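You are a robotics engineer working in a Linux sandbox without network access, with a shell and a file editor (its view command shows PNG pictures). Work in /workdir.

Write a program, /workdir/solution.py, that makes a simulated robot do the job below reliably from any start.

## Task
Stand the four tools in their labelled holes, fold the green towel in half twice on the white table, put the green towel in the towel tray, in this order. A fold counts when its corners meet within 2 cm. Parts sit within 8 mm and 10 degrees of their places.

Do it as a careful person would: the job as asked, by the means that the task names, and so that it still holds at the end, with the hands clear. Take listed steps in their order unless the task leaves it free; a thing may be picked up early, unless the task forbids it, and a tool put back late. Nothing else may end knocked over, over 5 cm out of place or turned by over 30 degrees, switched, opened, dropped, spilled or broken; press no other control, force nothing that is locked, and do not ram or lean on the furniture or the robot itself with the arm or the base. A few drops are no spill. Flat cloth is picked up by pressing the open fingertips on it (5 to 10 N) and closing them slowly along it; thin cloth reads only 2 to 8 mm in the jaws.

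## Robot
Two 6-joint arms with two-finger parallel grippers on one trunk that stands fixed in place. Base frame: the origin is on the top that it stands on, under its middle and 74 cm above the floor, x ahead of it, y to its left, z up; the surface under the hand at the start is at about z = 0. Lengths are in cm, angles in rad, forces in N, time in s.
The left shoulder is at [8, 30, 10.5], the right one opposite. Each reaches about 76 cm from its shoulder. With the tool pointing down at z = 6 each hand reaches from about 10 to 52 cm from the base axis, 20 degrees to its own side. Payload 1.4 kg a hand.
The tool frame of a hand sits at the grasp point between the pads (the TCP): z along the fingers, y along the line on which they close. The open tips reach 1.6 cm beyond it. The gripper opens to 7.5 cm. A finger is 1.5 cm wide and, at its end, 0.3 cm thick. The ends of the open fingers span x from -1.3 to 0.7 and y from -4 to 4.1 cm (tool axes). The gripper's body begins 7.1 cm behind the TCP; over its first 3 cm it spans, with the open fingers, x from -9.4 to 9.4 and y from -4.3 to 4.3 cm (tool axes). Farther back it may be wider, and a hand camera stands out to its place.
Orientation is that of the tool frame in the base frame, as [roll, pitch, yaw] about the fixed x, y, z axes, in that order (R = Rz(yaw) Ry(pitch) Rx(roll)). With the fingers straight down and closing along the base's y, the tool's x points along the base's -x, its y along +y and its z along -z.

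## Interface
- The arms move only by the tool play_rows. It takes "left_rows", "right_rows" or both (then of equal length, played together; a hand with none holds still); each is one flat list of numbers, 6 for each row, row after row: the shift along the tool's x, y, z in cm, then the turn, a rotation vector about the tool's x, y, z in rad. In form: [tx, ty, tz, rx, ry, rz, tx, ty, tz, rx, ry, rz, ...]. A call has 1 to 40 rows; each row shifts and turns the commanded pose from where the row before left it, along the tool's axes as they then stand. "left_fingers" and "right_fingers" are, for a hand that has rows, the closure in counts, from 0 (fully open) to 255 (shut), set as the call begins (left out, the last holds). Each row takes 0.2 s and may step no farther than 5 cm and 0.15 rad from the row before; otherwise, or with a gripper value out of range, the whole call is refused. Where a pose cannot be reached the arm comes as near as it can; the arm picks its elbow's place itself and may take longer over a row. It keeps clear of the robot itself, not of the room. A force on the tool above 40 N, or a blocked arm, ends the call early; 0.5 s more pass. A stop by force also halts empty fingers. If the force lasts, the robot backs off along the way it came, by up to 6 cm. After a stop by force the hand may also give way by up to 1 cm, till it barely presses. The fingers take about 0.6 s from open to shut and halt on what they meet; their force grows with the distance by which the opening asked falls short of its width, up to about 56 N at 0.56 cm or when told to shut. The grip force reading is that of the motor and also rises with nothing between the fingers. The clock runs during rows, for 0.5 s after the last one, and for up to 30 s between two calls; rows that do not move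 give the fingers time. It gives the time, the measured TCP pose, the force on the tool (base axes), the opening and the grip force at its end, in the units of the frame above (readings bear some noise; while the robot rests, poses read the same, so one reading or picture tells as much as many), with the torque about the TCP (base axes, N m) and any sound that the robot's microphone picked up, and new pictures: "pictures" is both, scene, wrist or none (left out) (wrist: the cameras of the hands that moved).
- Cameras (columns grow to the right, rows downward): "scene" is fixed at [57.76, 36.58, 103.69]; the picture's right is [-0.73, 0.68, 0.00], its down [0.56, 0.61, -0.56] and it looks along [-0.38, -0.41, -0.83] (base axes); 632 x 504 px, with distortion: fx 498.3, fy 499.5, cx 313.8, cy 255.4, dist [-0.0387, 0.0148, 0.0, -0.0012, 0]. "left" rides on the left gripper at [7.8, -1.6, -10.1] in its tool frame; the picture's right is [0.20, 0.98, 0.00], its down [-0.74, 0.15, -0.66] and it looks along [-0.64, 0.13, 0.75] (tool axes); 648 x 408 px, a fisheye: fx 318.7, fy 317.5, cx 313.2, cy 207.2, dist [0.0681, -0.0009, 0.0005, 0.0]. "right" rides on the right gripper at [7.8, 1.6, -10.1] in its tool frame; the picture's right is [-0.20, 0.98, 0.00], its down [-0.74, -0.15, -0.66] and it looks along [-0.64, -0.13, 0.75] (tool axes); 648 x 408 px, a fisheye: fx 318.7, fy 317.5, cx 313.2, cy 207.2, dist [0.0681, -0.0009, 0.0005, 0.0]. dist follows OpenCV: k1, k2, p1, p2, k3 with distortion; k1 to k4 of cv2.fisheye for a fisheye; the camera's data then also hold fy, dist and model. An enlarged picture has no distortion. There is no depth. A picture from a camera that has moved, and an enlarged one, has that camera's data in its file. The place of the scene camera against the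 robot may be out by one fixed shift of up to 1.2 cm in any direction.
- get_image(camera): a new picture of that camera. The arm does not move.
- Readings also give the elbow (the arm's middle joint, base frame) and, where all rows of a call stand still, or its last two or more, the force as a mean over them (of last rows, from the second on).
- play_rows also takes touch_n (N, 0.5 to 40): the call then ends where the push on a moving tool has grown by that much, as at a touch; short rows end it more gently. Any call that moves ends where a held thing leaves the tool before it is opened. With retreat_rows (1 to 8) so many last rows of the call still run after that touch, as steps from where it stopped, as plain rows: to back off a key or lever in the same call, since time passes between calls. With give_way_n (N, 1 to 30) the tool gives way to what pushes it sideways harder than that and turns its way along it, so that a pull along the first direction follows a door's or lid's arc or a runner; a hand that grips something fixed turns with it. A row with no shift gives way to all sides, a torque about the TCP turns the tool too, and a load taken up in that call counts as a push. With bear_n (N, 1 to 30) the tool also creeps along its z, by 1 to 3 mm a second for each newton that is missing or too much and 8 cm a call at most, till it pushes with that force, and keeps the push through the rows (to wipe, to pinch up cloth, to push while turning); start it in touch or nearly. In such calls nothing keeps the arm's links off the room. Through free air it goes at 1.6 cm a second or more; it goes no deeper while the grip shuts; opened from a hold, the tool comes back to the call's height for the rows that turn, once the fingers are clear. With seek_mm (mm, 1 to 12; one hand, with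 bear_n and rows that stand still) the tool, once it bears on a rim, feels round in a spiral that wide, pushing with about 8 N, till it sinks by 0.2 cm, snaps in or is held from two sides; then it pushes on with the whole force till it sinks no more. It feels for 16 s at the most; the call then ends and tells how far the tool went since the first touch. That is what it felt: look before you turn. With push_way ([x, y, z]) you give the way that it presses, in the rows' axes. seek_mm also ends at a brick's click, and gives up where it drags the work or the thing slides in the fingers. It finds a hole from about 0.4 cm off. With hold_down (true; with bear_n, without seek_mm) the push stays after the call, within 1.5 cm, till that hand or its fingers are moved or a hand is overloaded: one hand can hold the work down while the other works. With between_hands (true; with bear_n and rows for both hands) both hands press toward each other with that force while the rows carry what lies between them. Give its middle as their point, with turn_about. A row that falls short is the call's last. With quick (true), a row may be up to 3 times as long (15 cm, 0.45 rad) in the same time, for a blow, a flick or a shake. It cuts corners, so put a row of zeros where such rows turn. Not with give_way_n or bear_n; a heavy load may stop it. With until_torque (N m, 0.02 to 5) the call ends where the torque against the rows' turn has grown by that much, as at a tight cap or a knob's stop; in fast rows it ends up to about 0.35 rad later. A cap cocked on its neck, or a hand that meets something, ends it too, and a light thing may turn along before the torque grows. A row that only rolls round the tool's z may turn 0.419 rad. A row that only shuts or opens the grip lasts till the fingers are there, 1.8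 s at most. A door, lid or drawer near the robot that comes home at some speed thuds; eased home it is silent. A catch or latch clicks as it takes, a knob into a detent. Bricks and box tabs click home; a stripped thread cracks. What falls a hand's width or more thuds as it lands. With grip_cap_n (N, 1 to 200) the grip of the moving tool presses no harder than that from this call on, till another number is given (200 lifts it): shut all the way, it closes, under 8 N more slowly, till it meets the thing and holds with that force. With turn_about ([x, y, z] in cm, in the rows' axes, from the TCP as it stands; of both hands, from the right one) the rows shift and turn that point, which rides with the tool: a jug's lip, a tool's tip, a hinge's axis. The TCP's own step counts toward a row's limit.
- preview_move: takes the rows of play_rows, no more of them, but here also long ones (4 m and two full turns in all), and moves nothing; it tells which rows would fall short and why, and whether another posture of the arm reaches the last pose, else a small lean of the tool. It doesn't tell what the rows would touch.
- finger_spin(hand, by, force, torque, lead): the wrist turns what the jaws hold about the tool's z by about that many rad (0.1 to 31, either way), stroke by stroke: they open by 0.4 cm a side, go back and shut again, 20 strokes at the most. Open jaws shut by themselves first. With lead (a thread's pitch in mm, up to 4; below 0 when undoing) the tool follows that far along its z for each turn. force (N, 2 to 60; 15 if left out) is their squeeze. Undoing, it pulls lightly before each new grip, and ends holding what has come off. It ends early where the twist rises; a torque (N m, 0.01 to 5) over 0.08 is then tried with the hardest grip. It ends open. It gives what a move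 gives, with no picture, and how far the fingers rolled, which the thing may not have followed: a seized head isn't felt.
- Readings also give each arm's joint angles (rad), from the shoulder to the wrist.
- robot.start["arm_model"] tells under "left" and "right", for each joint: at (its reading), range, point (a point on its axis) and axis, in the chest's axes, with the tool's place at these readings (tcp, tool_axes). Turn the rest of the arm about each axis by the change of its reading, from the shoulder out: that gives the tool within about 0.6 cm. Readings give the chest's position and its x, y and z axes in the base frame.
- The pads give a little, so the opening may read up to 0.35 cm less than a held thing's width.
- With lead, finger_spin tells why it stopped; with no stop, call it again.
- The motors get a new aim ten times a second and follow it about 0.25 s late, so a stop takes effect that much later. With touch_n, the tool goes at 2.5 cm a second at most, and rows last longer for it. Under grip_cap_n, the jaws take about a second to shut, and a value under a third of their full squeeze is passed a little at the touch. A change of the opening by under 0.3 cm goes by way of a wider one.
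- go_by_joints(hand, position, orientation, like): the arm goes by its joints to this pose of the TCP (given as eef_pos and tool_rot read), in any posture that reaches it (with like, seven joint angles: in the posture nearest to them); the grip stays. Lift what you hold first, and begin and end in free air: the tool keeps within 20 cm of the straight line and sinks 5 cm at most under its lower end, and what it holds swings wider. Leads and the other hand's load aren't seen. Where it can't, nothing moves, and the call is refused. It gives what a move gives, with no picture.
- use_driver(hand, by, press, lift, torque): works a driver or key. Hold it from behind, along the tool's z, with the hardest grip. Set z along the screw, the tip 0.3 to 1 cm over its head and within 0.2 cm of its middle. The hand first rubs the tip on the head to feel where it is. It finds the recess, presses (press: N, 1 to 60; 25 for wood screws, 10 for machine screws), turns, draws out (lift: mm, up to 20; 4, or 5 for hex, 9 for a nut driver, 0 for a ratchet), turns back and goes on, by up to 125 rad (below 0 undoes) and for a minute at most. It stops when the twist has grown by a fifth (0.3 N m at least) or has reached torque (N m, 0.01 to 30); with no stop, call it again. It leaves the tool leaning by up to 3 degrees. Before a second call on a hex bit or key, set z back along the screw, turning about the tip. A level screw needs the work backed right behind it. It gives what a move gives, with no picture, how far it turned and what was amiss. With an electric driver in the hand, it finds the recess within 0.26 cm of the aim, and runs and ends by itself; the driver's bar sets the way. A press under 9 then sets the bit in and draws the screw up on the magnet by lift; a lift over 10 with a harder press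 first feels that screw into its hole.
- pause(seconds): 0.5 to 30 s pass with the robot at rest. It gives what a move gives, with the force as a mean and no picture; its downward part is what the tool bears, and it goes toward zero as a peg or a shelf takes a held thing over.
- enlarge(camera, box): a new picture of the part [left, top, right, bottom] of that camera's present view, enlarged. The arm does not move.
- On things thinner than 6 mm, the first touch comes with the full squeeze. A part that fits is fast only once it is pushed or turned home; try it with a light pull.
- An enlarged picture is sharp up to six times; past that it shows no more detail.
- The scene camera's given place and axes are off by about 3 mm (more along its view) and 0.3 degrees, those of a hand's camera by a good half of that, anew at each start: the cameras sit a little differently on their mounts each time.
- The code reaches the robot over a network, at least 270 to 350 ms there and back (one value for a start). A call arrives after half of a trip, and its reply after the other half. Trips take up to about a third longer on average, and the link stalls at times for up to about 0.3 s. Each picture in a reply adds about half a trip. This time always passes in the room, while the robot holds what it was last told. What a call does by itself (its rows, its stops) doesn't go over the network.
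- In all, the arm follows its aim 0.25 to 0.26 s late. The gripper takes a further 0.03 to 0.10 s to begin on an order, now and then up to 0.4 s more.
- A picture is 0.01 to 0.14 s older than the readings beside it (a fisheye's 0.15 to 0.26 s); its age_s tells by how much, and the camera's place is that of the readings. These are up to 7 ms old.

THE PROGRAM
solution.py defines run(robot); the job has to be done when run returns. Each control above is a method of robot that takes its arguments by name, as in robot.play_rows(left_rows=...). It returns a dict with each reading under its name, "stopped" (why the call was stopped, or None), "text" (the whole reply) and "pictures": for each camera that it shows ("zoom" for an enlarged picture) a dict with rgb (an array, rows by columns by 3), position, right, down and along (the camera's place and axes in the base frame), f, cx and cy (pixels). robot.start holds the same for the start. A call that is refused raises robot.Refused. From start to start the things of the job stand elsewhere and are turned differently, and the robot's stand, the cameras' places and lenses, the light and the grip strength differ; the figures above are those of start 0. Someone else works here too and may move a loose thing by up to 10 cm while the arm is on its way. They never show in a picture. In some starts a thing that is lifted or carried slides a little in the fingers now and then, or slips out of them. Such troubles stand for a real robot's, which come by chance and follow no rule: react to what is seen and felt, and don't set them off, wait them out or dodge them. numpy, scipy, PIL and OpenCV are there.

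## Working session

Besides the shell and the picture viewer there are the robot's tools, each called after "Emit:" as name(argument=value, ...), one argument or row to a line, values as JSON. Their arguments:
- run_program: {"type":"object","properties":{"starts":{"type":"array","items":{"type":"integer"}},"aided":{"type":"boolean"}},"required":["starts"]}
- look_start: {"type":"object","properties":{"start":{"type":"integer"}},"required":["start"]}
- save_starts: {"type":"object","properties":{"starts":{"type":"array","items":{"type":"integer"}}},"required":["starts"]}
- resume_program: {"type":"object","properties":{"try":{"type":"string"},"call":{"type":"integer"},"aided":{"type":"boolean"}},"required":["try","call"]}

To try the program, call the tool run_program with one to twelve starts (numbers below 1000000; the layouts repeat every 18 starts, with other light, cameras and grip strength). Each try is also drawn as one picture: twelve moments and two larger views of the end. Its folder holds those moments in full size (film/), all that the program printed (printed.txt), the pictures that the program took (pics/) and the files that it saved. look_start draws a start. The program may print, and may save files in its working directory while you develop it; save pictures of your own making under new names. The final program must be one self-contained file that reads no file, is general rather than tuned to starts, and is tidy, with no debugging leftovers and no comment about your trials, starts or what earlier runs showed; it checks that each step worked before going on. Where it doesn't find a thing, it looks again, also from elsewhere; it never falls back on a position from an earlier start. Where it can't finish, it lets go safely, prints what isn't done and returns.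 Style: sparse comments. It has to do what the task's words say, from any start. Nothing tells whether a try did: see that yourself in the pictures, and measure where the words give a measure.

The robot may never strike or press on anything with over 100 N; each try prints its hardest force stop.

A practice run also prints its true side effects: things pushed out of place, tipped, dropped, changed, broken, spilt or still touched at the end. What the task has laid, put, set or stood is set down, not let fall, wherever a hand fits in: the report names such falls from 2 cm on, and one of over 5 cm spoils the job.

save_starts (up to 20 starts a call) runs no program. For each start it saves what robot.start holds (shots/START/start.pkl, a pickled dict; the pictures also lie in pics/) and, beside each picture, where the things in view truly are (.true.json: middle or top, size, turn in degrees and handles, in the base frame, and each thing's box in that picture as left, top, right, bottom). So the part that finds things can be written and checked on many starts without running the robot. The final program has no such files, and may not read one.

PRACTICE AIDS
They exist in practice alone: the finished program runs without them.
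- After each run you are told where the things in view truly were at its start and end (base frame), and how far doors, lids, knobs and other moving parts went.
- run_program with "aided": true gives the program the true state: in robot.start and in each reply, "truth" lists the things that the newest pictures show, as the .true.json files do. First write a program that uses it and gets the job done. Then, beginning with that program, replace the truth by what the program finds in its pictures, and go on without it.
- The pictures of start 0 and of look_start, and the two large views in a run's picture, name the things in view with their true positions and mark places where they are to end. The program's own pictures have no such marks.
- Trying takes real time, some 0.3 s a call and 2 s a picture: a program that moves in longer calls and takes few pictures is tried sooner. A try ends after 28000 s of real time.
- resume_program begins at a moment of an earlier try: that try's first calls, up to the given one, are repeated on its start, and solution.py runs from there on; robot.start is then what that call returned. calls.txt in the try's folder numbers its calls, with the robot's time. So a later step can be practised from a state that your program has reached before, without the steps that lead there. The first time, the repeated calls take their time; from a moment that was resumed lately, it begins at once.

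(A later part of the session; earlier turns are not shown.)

```bash
cd /workdir && cat build.py && cat src/00_head.py src/10_camera.py src/12_colour.py src/20_arm.py src/22_fit.py
```

```text
import glob,sys,re
# build.py final | build.py dev [experiment file]
src=''.join(open(f).read() for f in sorted(glob.glob('/workdir/src/*.py')))
if sys.argv[1]=='final':
    src=''.join(l for l in src.splitlines(True) if not re.match(r'\s*note\(',l) and not l.rstrip().endswith('#DEV'))
    src=src.rstrip()+'\n'
else:
    src+=open('/workdir/dev/log.py').read()
    if len(sys.argv)>2: src+='\n'+open(sys.argv[2]).read()
    src+='''
_run = run
def run(robot):
    global ROBOT
    ROBOT = Logged(robot); t = _tm.time()
    import contextlib
    with open('notes.txt', 'w', buffering=1) as f, contextlib.redirect_stdout(f):
        try: pick_variant(); _run(ROBOT)
        except Stop: print('STOPPED')
        finally: print('END', *spread4(), 'real time %.0f cpu %.0f' % (_tm.time() - t, _tm.process_time()))
    print(spread4()[-1])
'''
compile(src,'solution.py','exec')
open('/workdir/solution.py','w').write(src)
from contextlib import suppress
from itertools import combinations, product, takewhile

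import numpy as np
import cv2
from scipy import ndimage
from scipy.optimize import least_squares
from scipy.spatial.distance import cdist
from scipy.spatial.transform import Rotation
from scipy.stats import siegelslopes

UP = np.array([0.0, 0.0, 1.0])


class Failed(Exception):
    pass


def vec(*values):
    return np.array(values, float)


def norm(v):
    return float(np.linalg.norm(v))


def unit(v):
    v = np.asarray(v, float)
    return v / np.maximum(np.linalg.norm(v, axis=-1, keepdims=True), 1e-9)


def at(xy, z):
    return vec(xy[0], xy[1], z)


def heading(angle):
    return vec(np.cos(angle), np.sin(angle), 0)


def bearing(v):
    return float(np.arctan2(v[1], v[0]))


def wrap(angle, period=2 * np.pi):
    return (angle + period / 2) % period - period / 2


def turn(rotvec):
    return cv2.Rodrigues(np.asarray(rotvec, float))[0]


def rotvec(matrix):
    return Rotation.from_matrix(matrix).as_rotvec()


class View:
    """A picture together with the camera that took it."""

    def __init__(self, picture):
        self.rgb = picture["rgb"]
        self.pos = np.array(picture["position"], float)
        axes = np.column_stack([picture[k] for k in ("right", "down", "along")])
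        self.rot = turn(rotvec(axes))
        self.focal = vec(picture["f"], picture.get("fy", picture["f"]))
        self.centre = vec(picture["cx"], picture["cy"])
        self.dist = np.array(picture.get("dist", np.zeros(5)), float)
        self.fisheye = picture.get("model") == "fisheye"
        self.size = vec(self.rgb.shape[1], self.rgb.shape[0])
        self.hsv = None
        self.blind = np.zeros(self.rgb.shape[:2], bool)

    def bend(self, xy):
        r2 = (xy ** 2).sum(-1, keepdims=True)
        k1, k2, p1, p2, k3 = self.dist
        x, y = xy[..., :1], xy[..., 1:]
        skew = np.concatenate([2 * p1 * x * y + p2 * (r2 + 2 * x * x), p1 * (r2 + 2 * y * y) + 2 * p2 * x * y], -1)
        return xy * (1 + r2 * (k1 + r2 * (k2 + r2 * k3))) + skew

    def fisheye_gain(self, angle):
        return 1 + sum(k * angle ** (2 * i + 2) for i, k in enumerate(self.dist))

    def project(self, points):
        c = (np.asarray(points, float) - self.pos) @ self.rot
        if self.fisheye:
            r = np.maximum(np.linalg.norm(c[..., :2], axis=-1, keepdims=True), 1e-9)
            angle = np.arctan2(r, c[..., 2:])
            xy = c[..., :2] / r * angle * self.fisheye_gain(angle)
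        else:
            xy = self.bend(c[..., :2] / np.maximum(c[..., 2:], 1e-3))
        return xy * self.focal + self.centre

    def rays(self, pixels):
        seen = (np.asarray(pixels, float) - self.centre) / self.focal
        if self.fisheye:
            angle = r = np.maximum(np.linalg.norm(seen, axis=-1, keepdims=True), 1e-9)
            for _ in range(8):
                angle = r / self.fisheye_gain(angle)
            c = np.concatenate([seen / r * np.sin(angle), np.cos(angle)], -1)
        else:
            xy = seen
            for _ in range(6):
                xy = xy + seen - self.bend(xy)
            c = unit(np.concatenate([xy, np.ones_like(xy[..., :1])], -1))
        return c @ self.rot.T

    def on_level(self, pixels, z=0.0):
        d = self.rays(pixels)
        return self.pos + d * (z - self.pos[2]) / np.minimum(d[..., 2:], -1e-3)

    def scale(self, point):
        """Pixels per cm at the point."""
        return self.focal[0] / norm(point - self.pos)

    def shows(self, pixels, margin=0):
        return np.all((pixels >= margin) & (pixels <= self.size - 1 - margin), -1)

    def hides(self, points):
        return sample((~self.blind).astype(np.float32), self.project(points)) < 0.5

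    def covered_by(self, points):
        mask = np.zeros(self.rgb.shape[:2], np.uint8)
        hull = cv2.convexHull(np.round(np.clip(self.project(points), -5000, 5000)).astype(np.int32))
        return cv2.fillConvexPoly(mask, hull, 1) > 0


class Map:
    """A level grid over the table; rows run along x, columns along y."""

    def __init__(self, low, high, cell):
        self.low, self.cell = np.asarray(low, float)[:2], cell
        axes = [np.arange(self.low[i], high[i], cell) for i in (0, 1)]
        self.xy = np.stack(np.meshgrid(*axes, indexing="ij"), -1)

    def points(self, z=0.0):
        return np.c_[self.xy.reshape(-1, 2), np.full(self.xy[..., 0].size, z)]

    def cells(self, xy):
        return (np.asarray(xy, float)[..., :2] - self.low) / self.cell

    def picture(self, view, z=0.0, image=None):
        return sample(view.rgb if image is None else image, view.project(self.points(z)).reshape(self.xy.shape))


def sample(image, pixels):
    pixels = np.asarray(pixels, np.float32)
    if pixels.ndim == 2:
        return sample(image, pixels[None])[0]
    return cv2.remap(image, pixels, None, cv2.INTER_LINEAR)


# Hue from, hue to (degrees) and least saturation.
COLOURS = {"red": (-14, 11, 0.5), "orange": (13, 31, 0.5), "green": (78, 138, 0.28), "teal": (158, 198, 0.4),
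           "blue": (205, 250, 0.16), "purple": (256, 300, 0.25)}


def balanced(rgb):
    """The picture without its colour cast, judged by its bright, pale pixels."""
    pixels = rgb[::4, ::4].reshape(-1, 3).astype(np.float32)
    top, low = pixels.max(1), pixels.min(1)
    pale = pixels[(top < 250) & (top > 70) & (low > 0.68 * top) & (pixels[:, 2] < 1.12 * pixels[:, 1])]
    white = np.median(pale[pale.sum(1) >= np.median(pale.sum(1))], 0) if len(pale) > 200 else np.ones(3)
    return (rgb * (white.mean() / white / 255)).astype(np.float32)


def hsv_of(view):
    if view.hsv is None:
        view.hsv = cv2.split(cv2.cvtColor(cv2.GaussianBlur(balanced(view.rgb), (0, 0), 0.6), cv2.COLOR_RGB2HSV))
    return view.hsv


def colour_mask(view, colour, strictness=1.0):
    hue, saturation, value = hsv_of(view)
    low, high, least = COLOURS[colour]
    slack = 20 * (1 - strictness)
    mask = (hue - low + slack) % 360 < high - low + 2 * slack
    return opened(mask & (saturation > least * strictness) & (saturation * value > 0.045 * strictness), 1)


def disc(radius):
    return cv2.getStructuringElement(cv2.MORPH_ELLIPSE, (2 * int(radius) + 1,) * 2)


def grown(mask, radius):
    return cv2.dilate(mask.astype(np.uint8), disc(radius)) > 0


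def shrunk(mask, radius):
    return cv2.erode(mask.astype(np.uint8), disc(radius)) > 0


def opened(mask, radius):
    return grown(shrunk(mask, radius), radius)


def closed(mask, radius):
    return shrunk(grown(mask, radius), radius)


def blobs(mask, least=1):
    """The mask's connected parts, largest first."""
    _, labels, stats, _ = cv2.connectedComponentsWithStats(mask.astype(np.uint8))
    areas = stats[1:, cv2.CC_STAT_AREA]
    return [labels == i + 1 for i in np.argsort(-areas)[:30] if areas[i] >= least]


def outline(mask):
    contours, _ = cv2.findContours(mask.astype(np.uint8), cv2.RETR_EXTERNAL, cv2.CHAIN_APPROX_NONE)
    return np.vstack(contours)[:, 0].astype(float)


def pixels_of(mask):
    return np.argwhere(mask)[:, ::-1].astype(float)


class Pose:
    def __init__(self, pos, rot):
        self.pos, self.rot = np.array(pos, float), np.array(rot, float)

    def moved(self, shift):
        return Pose(self.pos + shift, self.rot)

    def raised(self, height):
        return self.moved(UP * height)

    def turned(self, rotation, about):
        return Pose(about + rotation @ (self.pos - about), rotation @ self.rot)

    def to_world(self, points):
        return np.asarray(points, float) @ self.rot.T + self.pos

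    def to_local(self, points):
        return (np.asarray(points, float) - self.pos) @ self.rot

    def toward(self, other, part):
        swing = turn(part * rotvec(self.rot.T @ other.rot))
        return Pose(self.pos + part * (other.pos - self.pos), self.rot @ swing)

    def angle_to(self, other):
        return float(np.arccos(np.clip((np.sum(self.rot * other.rot) - 1) / 2, -1, 1)))


def pointing(yaw, tilt=0.0):
    """Fingers down and tipped forward by tilt, the hand camera looking along yaw."""
    return turn(UP * yaw) @ turn([0, -tilt, 0]) @ np.diag([-1.0, 1.0, -1.0])


class Kinematics:
    """Joints: base yaw, shoulder, elbow and wrist pitch, wrist yaw, roll."""

    UPPER_ARM, FOREARM, FOREARM_BEND, WRIST = 26.4, np.hypot(24.5, 6.0), np.arctan2(6.0, 24.5), 7.4
    SHOULDER, STRAIGHTEST_ELBOW, STIFFNESS = vec(2.0, 10.5), -0.8, 8000.0
    WRIST_TO_TCP = vec(4.4, 0.0, 16.63)
    LEVEL_TOOL = np.array([[0.0, 0, 1], [0, 1, 0], [-1, 0, 0]])
    USED = [0, 1, 3, 4, 5, 6]
    ZERO = vec(0, 0, np.pi / 2, 0, np.pi / 2, 0)

    def __init__(self, model):
        self.base = at(model["point"][0], 0.0)
        self.side, sense = np.sign(self.base[1]), np.sign(model["axis"][0][2])
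        self.sign = vec(sense, 1, 1, 1, sense, sense)
        self.low, self.high = np.sort([self.from_reading(end) for end in np.transpose(model["range"])], 0)
        self.low[2] = max(self.low[2], self.STRAIGHTEST_ELBOW)

    def from_reading(self, angles):
        return (np.asarray(angles, float)[self.USED] - self.ZERO) * self.sign

    def chain(self, q):
        """Shoulder, elbow, wrist pitch joint and wrist centre."""
        slopes = [np.pi / 2 - q[1], self.FOREARM_BEND - q[1] - q[2], -q[1] - q[2] - q[3]]
        links = vec(self.UPPER_ARM, self.FOREARM, self.WRIST)[:, None] * np.c_[np.cos(slopes), np.sin(slopes)]
        plane = np.cumsum(np.vstack([self.SHOULDER, links]), 0)
        return self.base + plane[:, :1] * heading(q[0]) + plane[:, 1:] * UP

    def forward(self, q):
        rot = turn(UP * q[0]) @ turn([0, sum(q[1:4]), 0]) @ turn(-UP * q[4]) @ turn([q[5], 0, 0]) @ self.LEVEL_TOOL
        return Pose(self.chain(q)[-1] + rot @ self.WRIST_TO_TCP, rot)

    def inverse(self, pose):
        wrist = pose.pos - pose.rot @ self.WRIST_TO_TCP - self.base
        yaw = bearing(wrist)
        m = turn(-UP * yaw) @ pose.rot @ self.LEVEL_TOOL.T
        pitch = np.arctan2(-m[2, 0], m[0, 0])
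        reach = vec(norm(wrist[:2]), wrist[2]) - self.SHOULDER - self.WRIST * vec(np.cos(pitch), -np.sin(pitch))
        a, b, c = self.UPPER_ARM, self.FOREARM, norm(reach)
        if not 3 < c < a + b:
            return None
        shoulder = np.pi / 2 - bearing(reach) - np.arccos((a * a + c * c - b * b) / (2 * a * c))
        elbow = np.pi / 2 + self.FOREARM_BEND - np.arccos((a * a + b * b - c * c) / (2 * a * b))
        return vec(yaw, shoulder, elbow, pitch - shoulder - elbow, -np.arcsin(np.clip(m[1, 0], -1, 1)),
                   np.arctan2(-m[1, 2], m[1, 1]))

    def margin(self, pose):
        """Radians left to the nearest joint limit; below zero the pose is out of reach."""
        q = self.inverse(pose)
        return -1.0 if q is None else float(min((q - self.low).min(), (self.high - q).min()))

    def eased(self, pose, spare=0.05, pivot=(0, 0, 0), level=(0, 0, 0)):
        """The pose, tipped outward just enough to be within reach and little along the direction to be kept level."""
        outward = heading(bearing(pose.to_world(-self.WRIST_TO_TCP) - self.base))
        axis = unit(np.cross(outward - 0.6 * (outward @ level) * np.asarray(level), UP))
        for angle in np.arange(0, 1.9, 0.035):
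            tipped = pose.turned(turn(axis * angle), pose.to_world(pivot))
            if self.margin(tipped) >= spare:
                return tipped
        return None

    def braced(self, pose, force):
        """What to command so that the soft shoulder and elbow hold the pose while it presses down with this force."""
        q = self.inverse(pose)
        levers = (pose.pos - self.chain(q)[:2]) @ heading(q[0])
        return self.forward(q + np.r_[0, force * levers / self.STIFFNESS, 0, 0, 0])

    def sweep(self, start, goal):
        """Poses along the straight way of the joints, both ends included."""
        count = int(max(norm(goal.pos - start.pos) / 2.0, start.angle_to(goal) / 0.1)) + 2
        return [self.forward(q) for q in np.linspace(self.inverse(start), self.inverse(goal), count)]


def lathe(*rings):
    """Points of a round, convex solid from (height, radius) pairs."""
    angles = np.linspace(0, 2 * np.pi, 20, endpoint=False)
    return np.array([[r * np.cos(a), r * np.sin(a), z] for z, r in rings for a in angles])


def box_corners(centre, half):
    return np.asarray(centre) + np.array([[x, y, z] for x in (-1, 1) for y in (-1, 1) for z in (-1, 1)]) * half


def beyond_hull(corners, points):
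    """Signed distance of 2-D points from the convex hull of corners, negative inside."""
    hull = corners[cv2.convexHull(corners.astype(np.float32), returnPoints=False)[:, 0]]
    edges = unit(np.roll(hull, -1, 0) - hull)
    normals = np.c_[edges[:, 1], -edges[:, 0]]
    return (points @ normals.T - (hull * normals).sum(1)).max(-1)


class Silhouette:
    """Compares convex solids, each coloured (1) or not (0), with a colour mask."""

    def __init__(self, view, solids, mask, hidden):
        self.view, self.solids, self.mask, self.hidden = view, solids, mask, hidden

    def drawn(self, pose, pixels, blur):
        shade = np.zeros(len(pixels))
        eye = pose.to_local(self.view.pos)
        for points, coloured in sorted(self.solids, key=lambda solid: -norm(solid[0].mean(0) - eye)):
            cover = 0.5 - 0.5 * np.tanh(0.85 * beyond_hull(self.view.project(pose.to_world(points)), pixels) / blur)
            shade += cover * (coloured - shade)
        return shade

    def surroundings(self, pose, margin):
        corners = self.view.project(pose.to_world(np.vstack([points for points, _ in self.solids])))
        low, high = np.clip([corners.min(0) - margin, corners.max(0) + margin], 0, self.view.size - 1)
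        return low + np.random.default_rng(0).random((9000, 2)) * (high - low)

    def errors_near(self, pose, blur):
        pixels = self.surroundings(pose, 3 * blur + 3)
        known = sample(cv2.GaussianBlur((~self.hidden).astype(np.float32), (0, 0), blur), pixels)
        seen = sample(cv2.GaussianBlur((self.mask & ~self.hidden).astype(np.float32), (0, 0), blur), pixels)
        seen, drawn = seen / np.maximum(known, 0.1), self.drawn(pose, pixels, blur)
        telling = np.flatnonzero((known > 0.8) & (abs(seen + drawn - 1) < 0.94))[:900]
        weight = 30 / np.sqrt(len(telling) + 50)
        return lambda p: weight * (self.drawn(p, pixels[telling], blur) - seen[telling])

    def agreement(self, pose):
        """Overlap of model and mask, and the share of the model that is in sight."""
        pixels = self.surroundings(pose, 3)
        column, row = np.round(pixels).astype(int).T
        drawn, seen, known = self.drawn(pose, pixels, 1.0) > 0.5, self.mask[row, column], ~self.hidden[row, column]
        both = (drawn & seen & known).sum()
        return both / (((drawn | seen) & known).sum() + 1), both / (drawn.sum() + 1)


class Landmarks:
    """Points of a model with the pixels at which they are seen."""

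    def __init__(self, view, points, pixels):
        self.errors = lambda pose: 6 * (view.project(pose.to_world(points)) - pixels).ravel()

    def errors_near(self, pose, blur):
        return self.errors


def fit_pose(cues, guess, spread, blurs=(6, 3, 1.5), start=None):
    """The pose that suits the cues; spread is the guess's doubt along and about x, y, z (0 is fixed)."""
    spread = np.asarray(spread, float)
    free = spread > 0

    def pose_of(x):
        change = np.zeros(6)
        change[free] = x * spread[free]
        return Pose(guess.pos + change[:3], turn(change[3:]) @ guess.rot)

    start = start or guess
    x = np.r_[start.pos - guess.pos, rotvec(start.rot @ guess.rot.T)][free] / spread[free]
    for blur in blurs:
        terms = [cue.errors_near(pose_of(x), blur) for cue in cues]
        x = x + least_squares(lambda d: np.concatenate([x + d] + [term(pose_of(x + d)) for term in terms]),
                              np.zeros_like(x), max_nfev=12, xtol=1e-3, ftol=1e-3).x
    return pose_of(x)
```

```bash
cd /workdir && cat src/24_room.py src/30_rig.py src/40_things.py
```

```text
FULL_OPENING = 7.5
TABLE_LOW, TABLE_HIGH = vec(-19, -63.5), vec(50, 35.5)
# Finger plate outline in the tool frame: x, z and thickness.
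FINGER = np.array([[0.6, 1.6, 0.3], [-0.9, 1.6, 0.3], [-2.4, 0, 0.6], [-4.2, -2, 1.2], [-6.6, -4, 1.9],
                   [-9.5, -5.3, 2.4], [-9.5, -6.8, 2.4], [0.7, -6.8, 2.4], [0.7, -5.3, 2.4], [0.6, -0.5, 0.7]])
PALM = box_corners([-4.4, 0, -7.3], [5.1, 4.3, 1.1])


def finger_points(opening, side, plate=FINGER):
    x, z, thickness = plate.T
    return np.vstack([np.c_[x, side * (opening / 2 + outer * thickness), z] for outer in (0, 1)])


def hand_balls(arm, opening):
    """Centres and radii of balls that outline the hand, in the tool frame."""
    rim = np.vstack([np.linspace(a, b, 4)[1:] for a, b in zip(FINGER, np.roll(FINGER, 1, 0))])
    plate = np.vstack([rim, [[-1, -1, 0.9], [-1.5, -3, 1.6], [-3.5, -3.5, 1.8], [-2, -5, 2.3], [-5, -5, 2.3]]])
    palm = np.array([[x, y, -7.3] for x in np.linspace(-8.4, -0.4, 5) for y in np.linspace(-3.2, 3.2, 4)])
    camera = vec(8.6, 1.7 * arm.sign[0], -10.7)
    parts = [(finger_points(opening, 1, plate), 0), (finger_points(opening, -1, plate), 0), (palm, 1.1),
             (np.linspace([-4.4, 0, -10], [-4.4, 0, -17], 3), 3.5), (np.linspace([-1, 0, -11.8], camera, 6), 0.6),
             (camera[None], 1.9)]
    return np.vstack([p for p, _ in parts]), np.concatenate([np.full(len(p), r) for p, r in parts])


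def link_balls(arm, joints):
    shoulder, elbow, pitch, wrist = arm.chain(joints)
    motor = wrist + 5.8 * turn(UP * joints[0]) @ turn([0, sum(joints[1:4]), 0]) @ UP
    centres = np.vstack([np.linspace(shoulder, elbow, 6), np.linspace(elbow, pitch, 6)[1:], wrist, motor])
    return centres, vec(4.5, 4, 4, 4, 4, 5.5, 5.5, 5, 4, 4, 4.3, 3.8, 4.5)


def all_balls(arm, pose):
    hand, links = hand_balls(arm, arm.opening), link_balls(arm, arm.inverse(pose))
    return np.vstack([pose.to_world(hand[0]), links[0]]), np.r_[hand[1], links[1]]


def from_segment(points, a, b):
    along = np.clip((points - a) @ (b - a) / max((b - a) @ (b - a), 1e-9), 0, 1)
    return np.linalg.norm(points - a - along[..., None] * (b - a), axis=-1)


def rod(a, b, radius):
    return lambda points: from_segment(points, np.asarray(a, float), np.asarray(b, float)) - radius


def block(pose, corners):
    middle, half = corners.mean(0), np.ptp(corners, axis=0) / 2

    def distance(points):
        out = abs(pose.to_local(points) - middle) - half
        return np.linalg.norm(np.maximum(out, 0), axis=-1) + np.minimum(out.max(-1), 0)
    return distance


def walls(points):
    return (points[..., :2] - TABLE_LOW).min(-1) + 0.5


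def on_table(points, margin=0.0):
    return np.all((points[..., :2] > TABLE_LOW + margin) & (points[..., :2] < TABLE_HIGH - margin), -1)


class Space:
    """The room that an arm, with what it holds, has among the obstacles."""

    def __init__(self, arm, obstacles=(), opening=FULL_OPENING, load=None):
        self.arm = arm
        self.obstacles = [walls, rod([0, 0, 0], [0, 0, 90], 3.0), rod([0, 0, 0], [0, 0, 5], 5.0), *obstacles]
        self.centres, self.radii = hand_balls(arm, opening)
        self.bulky = self.centres[:, 2] < -3
        if load is not None:
            self.centres, self.radii = np.vstack([self.centres, load[0]]), np.r_[self.radii, load[1]]
            self.bulky = np.r_[self.bulky, np.zeros(len(load[1]), bool)]

    def room(self, pose):
        arm = self.arm
        if arm.margin(pose) < 0:
            return -9.0
        hand, joints = pose.to_world(self.centres), arm.inverse(pose)
        links, radii = link_balls(arm, joints)
        points = np.vstack([hand, links])
        outside = np.min([obstacle(points) for obstacle in self.obstacles], 0) - np.r_[self.radii, radii]
        own = np.minimum(rod(arm.base, arm.base + 10 * UP, 5.0)(hand), rod(*arm.chain(joints)[:2], 5.3)(hand))
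        return float(min(outside.min(), 2 * (own - self.radii).min(), (hand[:, 2] - self.radii)[self.bulky].min()))

    def route(self, goal, wanted=2.0):
        """Up, across by the joints and down again, no higher or wider than needed."""
        arm, best = self.arm, (-9.0, None)
        if goal is None or arm.margin(goal) < 0:
            raise Failed(f"out of the {arm.name} hand's reach")
        start = arm.forward(np.clip(arm.joints, arm.low + 0.002, arm.high - 0.002))
        ends = [(end, max(self.room(end), 0.3)) for end in (start, goal)]

        def spare(pose):
            needs = [room + 0.15 * norm((pose.pos - end.pos)[:2]) for end, room in ends]
            return self.room(pose) - min(wanted, *needs)

        def column(end):
            poses = [end] + [arm.eased(end.raised(height)) for height in range(3, 22, 3)]
            return list(takewhile(lambda pose: pose is end or pose is not None and spare(pose) > -0.3, poses))

        rise, fall = column(start), column(goal)
        for up, down, out in sorted(product(range(len(rise)), range(len(fall)), (0, 2, 4, -2)), key=norm):
            middle = (arm.inverse(rise[up]) + arm.inverse(fall[down])) / 2
            via = arm.forward(middle + 0.1 * out * vec(0, 1, -1, 0, 0, 0))
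            if spare(via) < best[0]:
                continue
            across = arm.sweep(rise[up], via)[1:] + arm.sweep(via, fall[down])[1:-1]
            least = min(map(spare, across))
            if least > best[0] + 0.1:
                best = least, rise[1:up + 1] + across + fall[down::-1]
            if least > -0.1:
                break
        note("route", up, down, out, best[0]) if best[0] < -0.1 else 0
        if best[1] is None or min(map(self.room, best[1][1:-1]), default=1) < min(0.1, self.room(start)):
            raise Failed(f"no clear way for the {arm.name} hand")
        return best[1]


class Arm(Kinematics):
    def __init__(self, name, start):
        super().__init__(start["arm_model"][name])
        self.name = name
        self.read(start)

    def read(self, reply):
        if self.name + "_eef_pos" not in reply:
            return
        rot = Rotation.from_euler("xyz", reply[self.name + "_tool_rot"]).as_matrix()
        self.pose = Pose(reply[self.name + "_eef_pos"], rot)
        self.joints = self.from_reading(reply[self.name + "_joint angles"])
        self.force = np.array(reply.get(self.name + "_mean force", reply[self.name + "_ft_force"]), float)
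        self.torque = np.array(reply[self.name + "_torque"], float)
        self.opening = reply[self.name + "_gripper_width"]


class Rig:
    """The robot, with moves given as poses in the base frame."""

    def __init__(self, robot):
        self.robot = robot
        self.left, self.right = Arm("left", robot.start), Arm("right", robot.start)
        self.arms = (self.left, self.right)
        self.scene = View(robot.start["pictures"]["scene"])

    def call(self, control, **arguments):
        try:
            reply = getattr(self.robot, control)(**arguments)
        except self.robot.Refused as refusal:
            raise Failed(refusal) from refusal
        for arm in self.arms:
            arm.read(reply)
        return reply

    def move(self, paths, step=3.0, swing=0.13, jaws=None, rest=0, **options):
        """Plays one list of poses for each moving arm, at most step cm and swing rad a row."""
        poses = {arm: [arm.pose] for arm in paths}
        for goals in zip(*paths.values()):
            legs = [(poses[arm], poses[arm][-1], goal) for arm, goal in zip(paths, goals)]
            count = int(max(max(norm(b.pos - a.pos) / step, a.angle_to(b) / swing) for _, a, b in legs)) + 1
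            for track, a, b in legs:
                track.extend(a.toward(b, (i + 1) / count) for i in range(count))
        rows = {arm: [[*a.to_local(b.pos), *rotvec(a.rot.T @ b.rot)] for a, b in zip(track, track[1:])]
                + [[0.0] * 6] * rest for arm, track in poses.items()}
        for first in range(0, len(next(iter(rows.values()))), 40):
            for arm in paths:
                options[arm.name + "_rows"] = np.round(rows[arm][first:first + 40], 5).ravel().tolist()
                if jaws is not None:
                    opening = jaws[arm] if isinstance(jaws, dict) else jaws
                    options[arm.name + "_fingers"] = int(round(255 * (1 - opening / FULL_OPENING)))
            reply = self.call("play_rows", **options)
            if reply["stopped"]:
                break
        return reply

    def go(self, arm, *poses, **options):
        return self.move({arm: poses}, **options)

    def lift(self, arms, height, **options):
        self.move({arm: [arm.eased(arm.pose.raised(part * height)) or arm.pose for part in (0.5, 1)] for arm in arms}, **options)

    def settle(self, goals, within=0.08, tries=3):
        """Takes up the lag of the soft joints."""
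        for _ in range(tries):
            if max(norm(arm.pose.pos - goal.pos) for arm, goal in goals.items()) > within:
                self.move({arm: [goal] for arm, goal in goals.items()})

    def travel(self, space, goal, **options):
        for _ in range(2):
            reply = self.go(space.arm, *space.route(goal), **options)
            if reply["stopped"]:
                raise Failed(reply["stopped"].split(";")[0])
            if norm(space.arm.pose.pos - goal.pos) < 1.5:
                return
        raise Failed(f"the {space.arm.name} hand did not arrive")

    def hides(self, arm, pose, points):
        """The share of the points that the arm would hide from the scene camera."""
        centres, radii = all_balls(arm, pose)
        return np.mean([(from_segment(centres, point, self.scene.pos) - radii).min() < 1.5 for point in points])

    def stand_aside(self, arm, points, obstacles=(), always=False):
        """Folds the arm up over its base if that shows the scene camera more of the points."""
        space = Space(arm, obstacles, arm.opening)
        folded = [Pose(arm.base + 15 * heading(yaw) + 18 * UP, pointing(yaw, 0.33)) for yaw in np.linspace(-2, 2, 21)]
        poses = [arm.pose] * (not always) + [pose for pose in folded if space.room(pose) > 2
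                                             and not (always and abs(pose.pos[1]) < abs(arm.base[1]) - 1)]
        goal = min(poses, key=lambda pose: self.hides(arm, pose, points) + 0.0003 * norm(pose.pos - arm.pose.pos),
                   default=arm.pose)
        if norm(goal.pos - arm.pose.pos) > 1.5:
            self.travel(space, goal, step=4.0)

    def hand_view(self, arm):
        view = View(self.call("get_image", camera=arm.name)["pictures"][arm.name])
        view.blind = grown(hand_outline(view, arm), 5)
        return view

    def look_around(self, arm, obstacles):
        """The hand's pictures from several places over the table."""
        for yaw, reach in ((-0.6, 22), (-1.1, 18), (0.1, 24), (0.9, 24), (-0.4, 33), (-1.7, 18)):
            lookout = Pose(arm.base + reach * heading(yaw) + 22 * UP, pointing(yaw, 0.4))
            with suppress(Failed):
                if on_table(lookout.pos):
                    self.travel(Space(arm, obstacles), lookout, jaws=FULL_OPENING, rest=1)
                    yield self.hand_view(arm)

    def scene_view(self):
        return self.from_scene(self.call("get_image", camera="scene")["pictures"]["scene"])

    def zoom(self, points):
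        """An enlarged scene picture that holds these points."""
        pixels = np.clip(self.scene.project(points), 0, self.scene.size - 1)
        box = [*np.floor(pixels.min(0)), *np.ceil(pixels.max(0))]
        return self.from_scene(self.call("enlarge", camera="scene", box=[int(v) for v in box])["pictures"]["zoom"])

    def from_scene(self, picture):
        view = View(picture)
        view.pos, view.rot = self.scene.pos, self.scene.rot
        hidden = np.zeros(view.blind.shape, np.uint8)
        for arm in self.arms:
            hidden |= grown(hand_outline(view, arm), view.scale(arm.pose.pos))
            for centre, radius in zip(*all_balls(arm, arm.pose)):
                pixel = np.clip(view.project(centre), -9000, 9000).astype(int)
                cv2.circle(hidden, pixel.tolist(), int((radius + 1) * view.scale(centre)), 1, -1)
        view.blind = hidden > 0
        return view

    def calibrate_scene(self):
        """Corrects the scene camera's place by the arms' drilled base plates."""
        view = self.scene_view()
        sightings = [(arm.base, plate_pixel(view, arm.base)) for arm in self.arms]
        pos, rot = view.pos, view.rot

        def errors(x):
            view.pos, view.rot = pos + 0.7 * x[:3], turn(0.004 * x[3:]) @ rot
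            return np.concatenate([x] + [(view.project(base) - seen) / 0.4 for base, seen in sightings
                                         if seen is not None])
        errors(least_squares(errors, np.zeros(6)).x)
        note("scene shift", view.pos - pos, [s is not None for _, s in sightings])
        self.scene = view


def hand_outline(view, arm):
    parts = [finger_points(arm.opening, 1), finger_points(arm.opening, -1), PALM]
    return np.any([view.covered_by(arm.pose.to_world(part)) for part in parts], 0)


def plate_pixel(view, base):
    def band(image):
        image = image.astype(np.float32)
        return cv2.GaussianBlur(image, (0, 0), 1.5) - cv2.GaussianBlur(image, (0, 0), 4)

    area, slack = Map(base - [8, 14.5, 0], base + [8, 14.5, 0], 0.1), 30
    x, y = np.moveaxis(abs(area.xy - base[:2]), -1, 0)
    light = (x > 3.5) | (y > 10) | (np.hypot(x - 2, abs(y - 7) - 2) < 0.3)
    pattern = (band(light) * (y > 4.3))[slack:-slack, slack:-slack]
    inside = shrunk(area.picture(view, image=np.ones(view.rgb.shape[:2], np.uint8)), 8)
    seen = np.clip(band(np.log(area.picture(view).mean(2) + 10)), -0.2, 0.2) * inside
    _, score, _, (column, row) = cv2.minMaxLoc(cv2.matchTemplate(seen, pattern, cv2.TM_CCORR) / (pattern ** 2).sum())
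    return view.project(base + vec(row - slack, column - slack, 0) * area.cell) if score > 0.15 else None


class Tool:
    """Its frame sits in the middle of its foot, z along the tool."""

    def __init__(self, name, colour, radius, length, solids, grip, hole):
        self.name, self.colour, self.radius, self.length = name, colour, radius, length
        self.solids, self.grip, self.hole = solids, grip, hole
        self.points = np.vstack([points for points, _ in solids])
        self.colour_middle = np.mean(next(points for points, coloured in solids if coloured), 0)


CLEANER = Tool("plate cleaner", "teal", 1.75, 11.6,
               [(lathe((0, 1.5), (0.3, 1.75), (4.15, 1.75)), 0), (lathe((4.15, 1.75), (7.1, 1.75)), 1),
                (lathe((7.1, 1.75), (7.7, 1.7), (8.3, 1.35), (8.7, 0.9)), 0), (lathe((8.7, 0.92), (10.05, 0.92)), 1),
                (lathe((10.05, 0.33), (11.3, 0.33), (11.6, 0.1)), 1)], 7.0, 0)
GLUE = Tool("bed glue", "purple", 1.3, 9.2,
            [(lathe((0, 1.3), (1.4, 1.3)), 0), (lathe((1.4, 1.3), (9.05, 1.3), (9.2, 1.15)), 1)], 7.6, 1)
NEEDLES = Tool("needle tube", "orange", 0.9, 7.4,
               [(lathe((0, 0.75), (0.15, 0.9), (6.35, 0.9)), 1), (lathe((6.35, 0.95), (7.4, 0.95)), 0)], 6.3, 2)
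BRUSH = Tool("brush", "red", 0.7, 13.0,
             [(lathe((0, 0.55), (0.15, 0.7), (9.0, 0.7)), 1), (box_corners([-0.35, 0, 11], [0.35, 0.65, 2]), 1),
              (box_corners([0.6, 0, 11.15], [0.6, 0.5, 1.65]), 0)], 7.5, 3)
TOOLS = (NEEDLES, GLUE, CLEANER, BRUSH)

# Rack frame: on the table under the block's middle, x toward the labels, y from the widest hole to the narrowest.
RACK_TOP, HOLE_DEPTH = 3.4, 3.0
HOLES = np.array([[0, y, RACK_TOP] for y in (-6.72, -1.87, 2.63, 7.03)])
HOLE_RADII = (1.9, 1.45, 1.06, 0.86)
RACK_SOLIDS = [(box_corners([0.95, 0, 0.15], [3.38, 9.75, 0.15]), 1),
               (np.vstack([box_corners([0, 0, RACK_TOP / 2], half + (RACK_TOP / 2,))
                           for half in ((2.4, 8.95), (2.1, 9.25))]), 1)]


def lying(foot, direction):
    along = heading(direction)
    return Pose(foot, np.column_stack([UP, np.cross(along, UP), along]))


def is_standing(pose):
    return pose.rot[2, 2] > 0.7


def hidden_by(view, others, point):
    """What the hand, and those tools that are nearer than the point, may hide."""
    masks = [grown(view.covered_by(pose.to_world(tool.points)), 0.4 * view.scale(pose.pos))
             for tool, pose in others.items() if norm((pose.pos - view.pos)[:2]) < norm((point - view.pos)[:2])]
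    return np.any(masks + [view.blind], 0)


def tool_cue(view, tool, point, others):
    scale = view.scale(point)
    mask = grown(colour_mask(view, tool.colour), 2 + 0.1 * scale) & colour_mask(view, tool.colour, 0.6)
    mask = closed(mask, 1 + 0.2 * scale)
    return Silhouette(view, tool.solids, mask, hidden_by(view, others, point) & ~grown(mask, 1))


def fit_tool(cue, guess, height, spread, blurs=(6, 3, 1.5)):
    """Fits the tool's pose, turning it about the point this high on its axis."""
    lift = vec(0, 0, height)
    shifted = Silhouette(cue.view, [(points - lift, coloured) for points, coloured in cue.solids], cue.mask, cue.hidden)
    pose = fit_pose([shifted], Pose(guess.to_world(lift), guess.rot), spread, blurs)
    return Pose(pose.to_world(-lift), pose.rot)


def find_tool(view, tool, others, doubt=0.0, rack=None, likely=UP):
    """The tool's pose on the table or the rack, or None; doubt (cm) is that of the camera's height."""
    best, least = None, 0.6
    for blob in blobs(closed(colour_mask(view, tool.colour), 3) & ~view.blind, 25)[:4]:
        pixels = pixels_of(blob)
        middle = view.on_level(pixels.mean(0), tool.colour_middle[2])
        flat = view.on_level(pixels, RACK_TOP + tool.radius)
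        if rack is None or block(rack, RACK_SOLIDS[1][0])(flat.mean(0)) > tool.radius + 0.1:
            flat = view.on_level(pixels, tool.radius)
        guesses = [] if tool is BRUSH else [Pose(at(middle, 0), np.eye(3))]
        axis = bearing(np.linalg.eigh(np.cov(flat[:, :2].T))[1][:, 1])
        for direction in [axis, axis + np.pi] + ([bearing(likely)] if likely[2] < 0.7 else []):
            guesses.append(lying(flat.mean(0) - tool.colour_middle[2] * heading(direction), direction))
        for guess in guesses:
            scale = view.scale(guess.pos)
            if not on_table(guess.to_world(tool.colour_middle), -3 * doubt) or len(pixels) < 1.5 * scale ** 2:
                continue
            cue = tool_cue(view, tool, guess.pos, others)
            spread = [2, 2, doubt, 0.06 * doubt, 0.06 * doubt, 0 if is_standing(guess) else 0.5]
            pose = fit_tool(cue, guess, tool.length / 2, spread, (0.6 * scale, 0.25 * scale, 1.5))
            overlap, in_sight = cue.agreement(pose)
            score = overlap + 0.08 * pose.rot[:, 2] @ likely - max(0, 0.6 - in_sight)
            if score > least and abs(pose.pos[2] - guess.pos[2]) < 3:
                best, least = pose, score
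        if least > 0.85:
            break
    return best


def stands_in_hole(view, tool, seat, others):
    cue = tool_cue(view, tool, seat.pos, others)
    sunk, showing = (view.covered_by(seat.to_world(lathe((low, tool.radius + 0.4), (high, tool.radius + 0.4))))
                     for low, high in ((-1, HOLE_DEPTH + 1), (HOLE_DEPTH + 1, tool.length + 1)))
    cue.hidden |= sunk & ~showing
    pose = fit_tool(cue, seat, HOLE_DEPTH, [0.1, 0.1, 0.5, 0.03, 0.03, 0])
    note("in hole?", tool.name, pose.pos - seat.pos, np.degrees(pose.rot[:2, 2]), np.round(cue.agreement(pose), 2))
    return cue.agreement(pose)[0] > 0.55 and norm(pose.pos - seat.pos) < 1.5 and pose.rot[2, 2] > 0.97


def rack_cue(view, others):
    blue = ndimage.binary_fill_holes(closed(colour_mask(view, "blue"), 3))
    unsure = (hsv_of(view)[2] < 0.13) | view.blind
    for tool, pose in others.items():
        unsure |= grown(view.covered_by(pose.to_world(tool.points)), 0.8 * view.scale(pose.pos))
    return Silhouette(view, RACK_SOLIDS, blue, unsure & ~blue)


def hole_contrast(view, rack, hole, shifts):
    """How much darker it is inside the hole's rim than outside, for each shift of the hole along the rack's top."""
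    shade = np.log(cv2.GaussianBlur(view.rgb[..., :2].mean(2).astype(np.float32), (0, 0), 0.7) + 6)
    inner, outer = (view.project(rack.to_world(HOLES[hole] + shifts[:, None] + lathe((0, radius))))
                    for radius in (HOLE_RADII[hole] - 0.14, HOLE_RADII[hole] + 0.04))
    in_sight = sample(colour_mask(view, "blue").astype(np.float32), outer)
    steps = np.tanh((sample(shade, outer) - sample(shade, inner)) / 0.8)
    return (steps * in_sight).mean(1) / np.maximum(in_sight.mean(1), 0.5)


def find_hole(view, rack, hole, slack=0.5):
    steps = np.arange(-slack, slack, 0.025)
    shifts = np.array([[x, y, 0] for x in steps for y in steps])
    contrast = hole_contrast(view, rack, hole, shifts)
    shift = shifts[contrast >= contrast.max() - 0.03].mean(0)
    return rack.to_world(HOLES[hole] + shift), float(contrast.max())


def find_rack(view, others, doubt=0.0):
    cue = rack_cue(view, others)
    for blob in blobs(cue.mask & (hsv_of(view)[1] > 0.4), 200)[:3]:
        flat = view.on_level(pixels_of(blob), RACK_TOP / 2)
        if not on_table(flat.mean(0)):
            continue
        across = bearing(np.linalg.eigh(np.cov(flat[:, :2].T))[1][:, 0])
        poses = [fit_pose([cue], Pose(at(flat.mean(0), 0), turn(UP * yaw)),
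                          [3, 3, doubt, 0.08 * doubt, 0.08 * doubt, 0.3], (10, 6, 3, 1.5))
                 for yaw in (across, across + np.pi)]
        scores = [np.mean([find_hole(view, pose, hole, 0.3)[1] for hole in range(len(HOLES))]) for pose in poses]
        pose = poses[int(np.argmax(scores))]
        note("rack", pose.pos, np.round(scores, 2), cue.agreement(pose)[0])
        if cue.agreement(pose)[0] > 0.8 and max(scores) > 0.1:
            return pose
    return None
```

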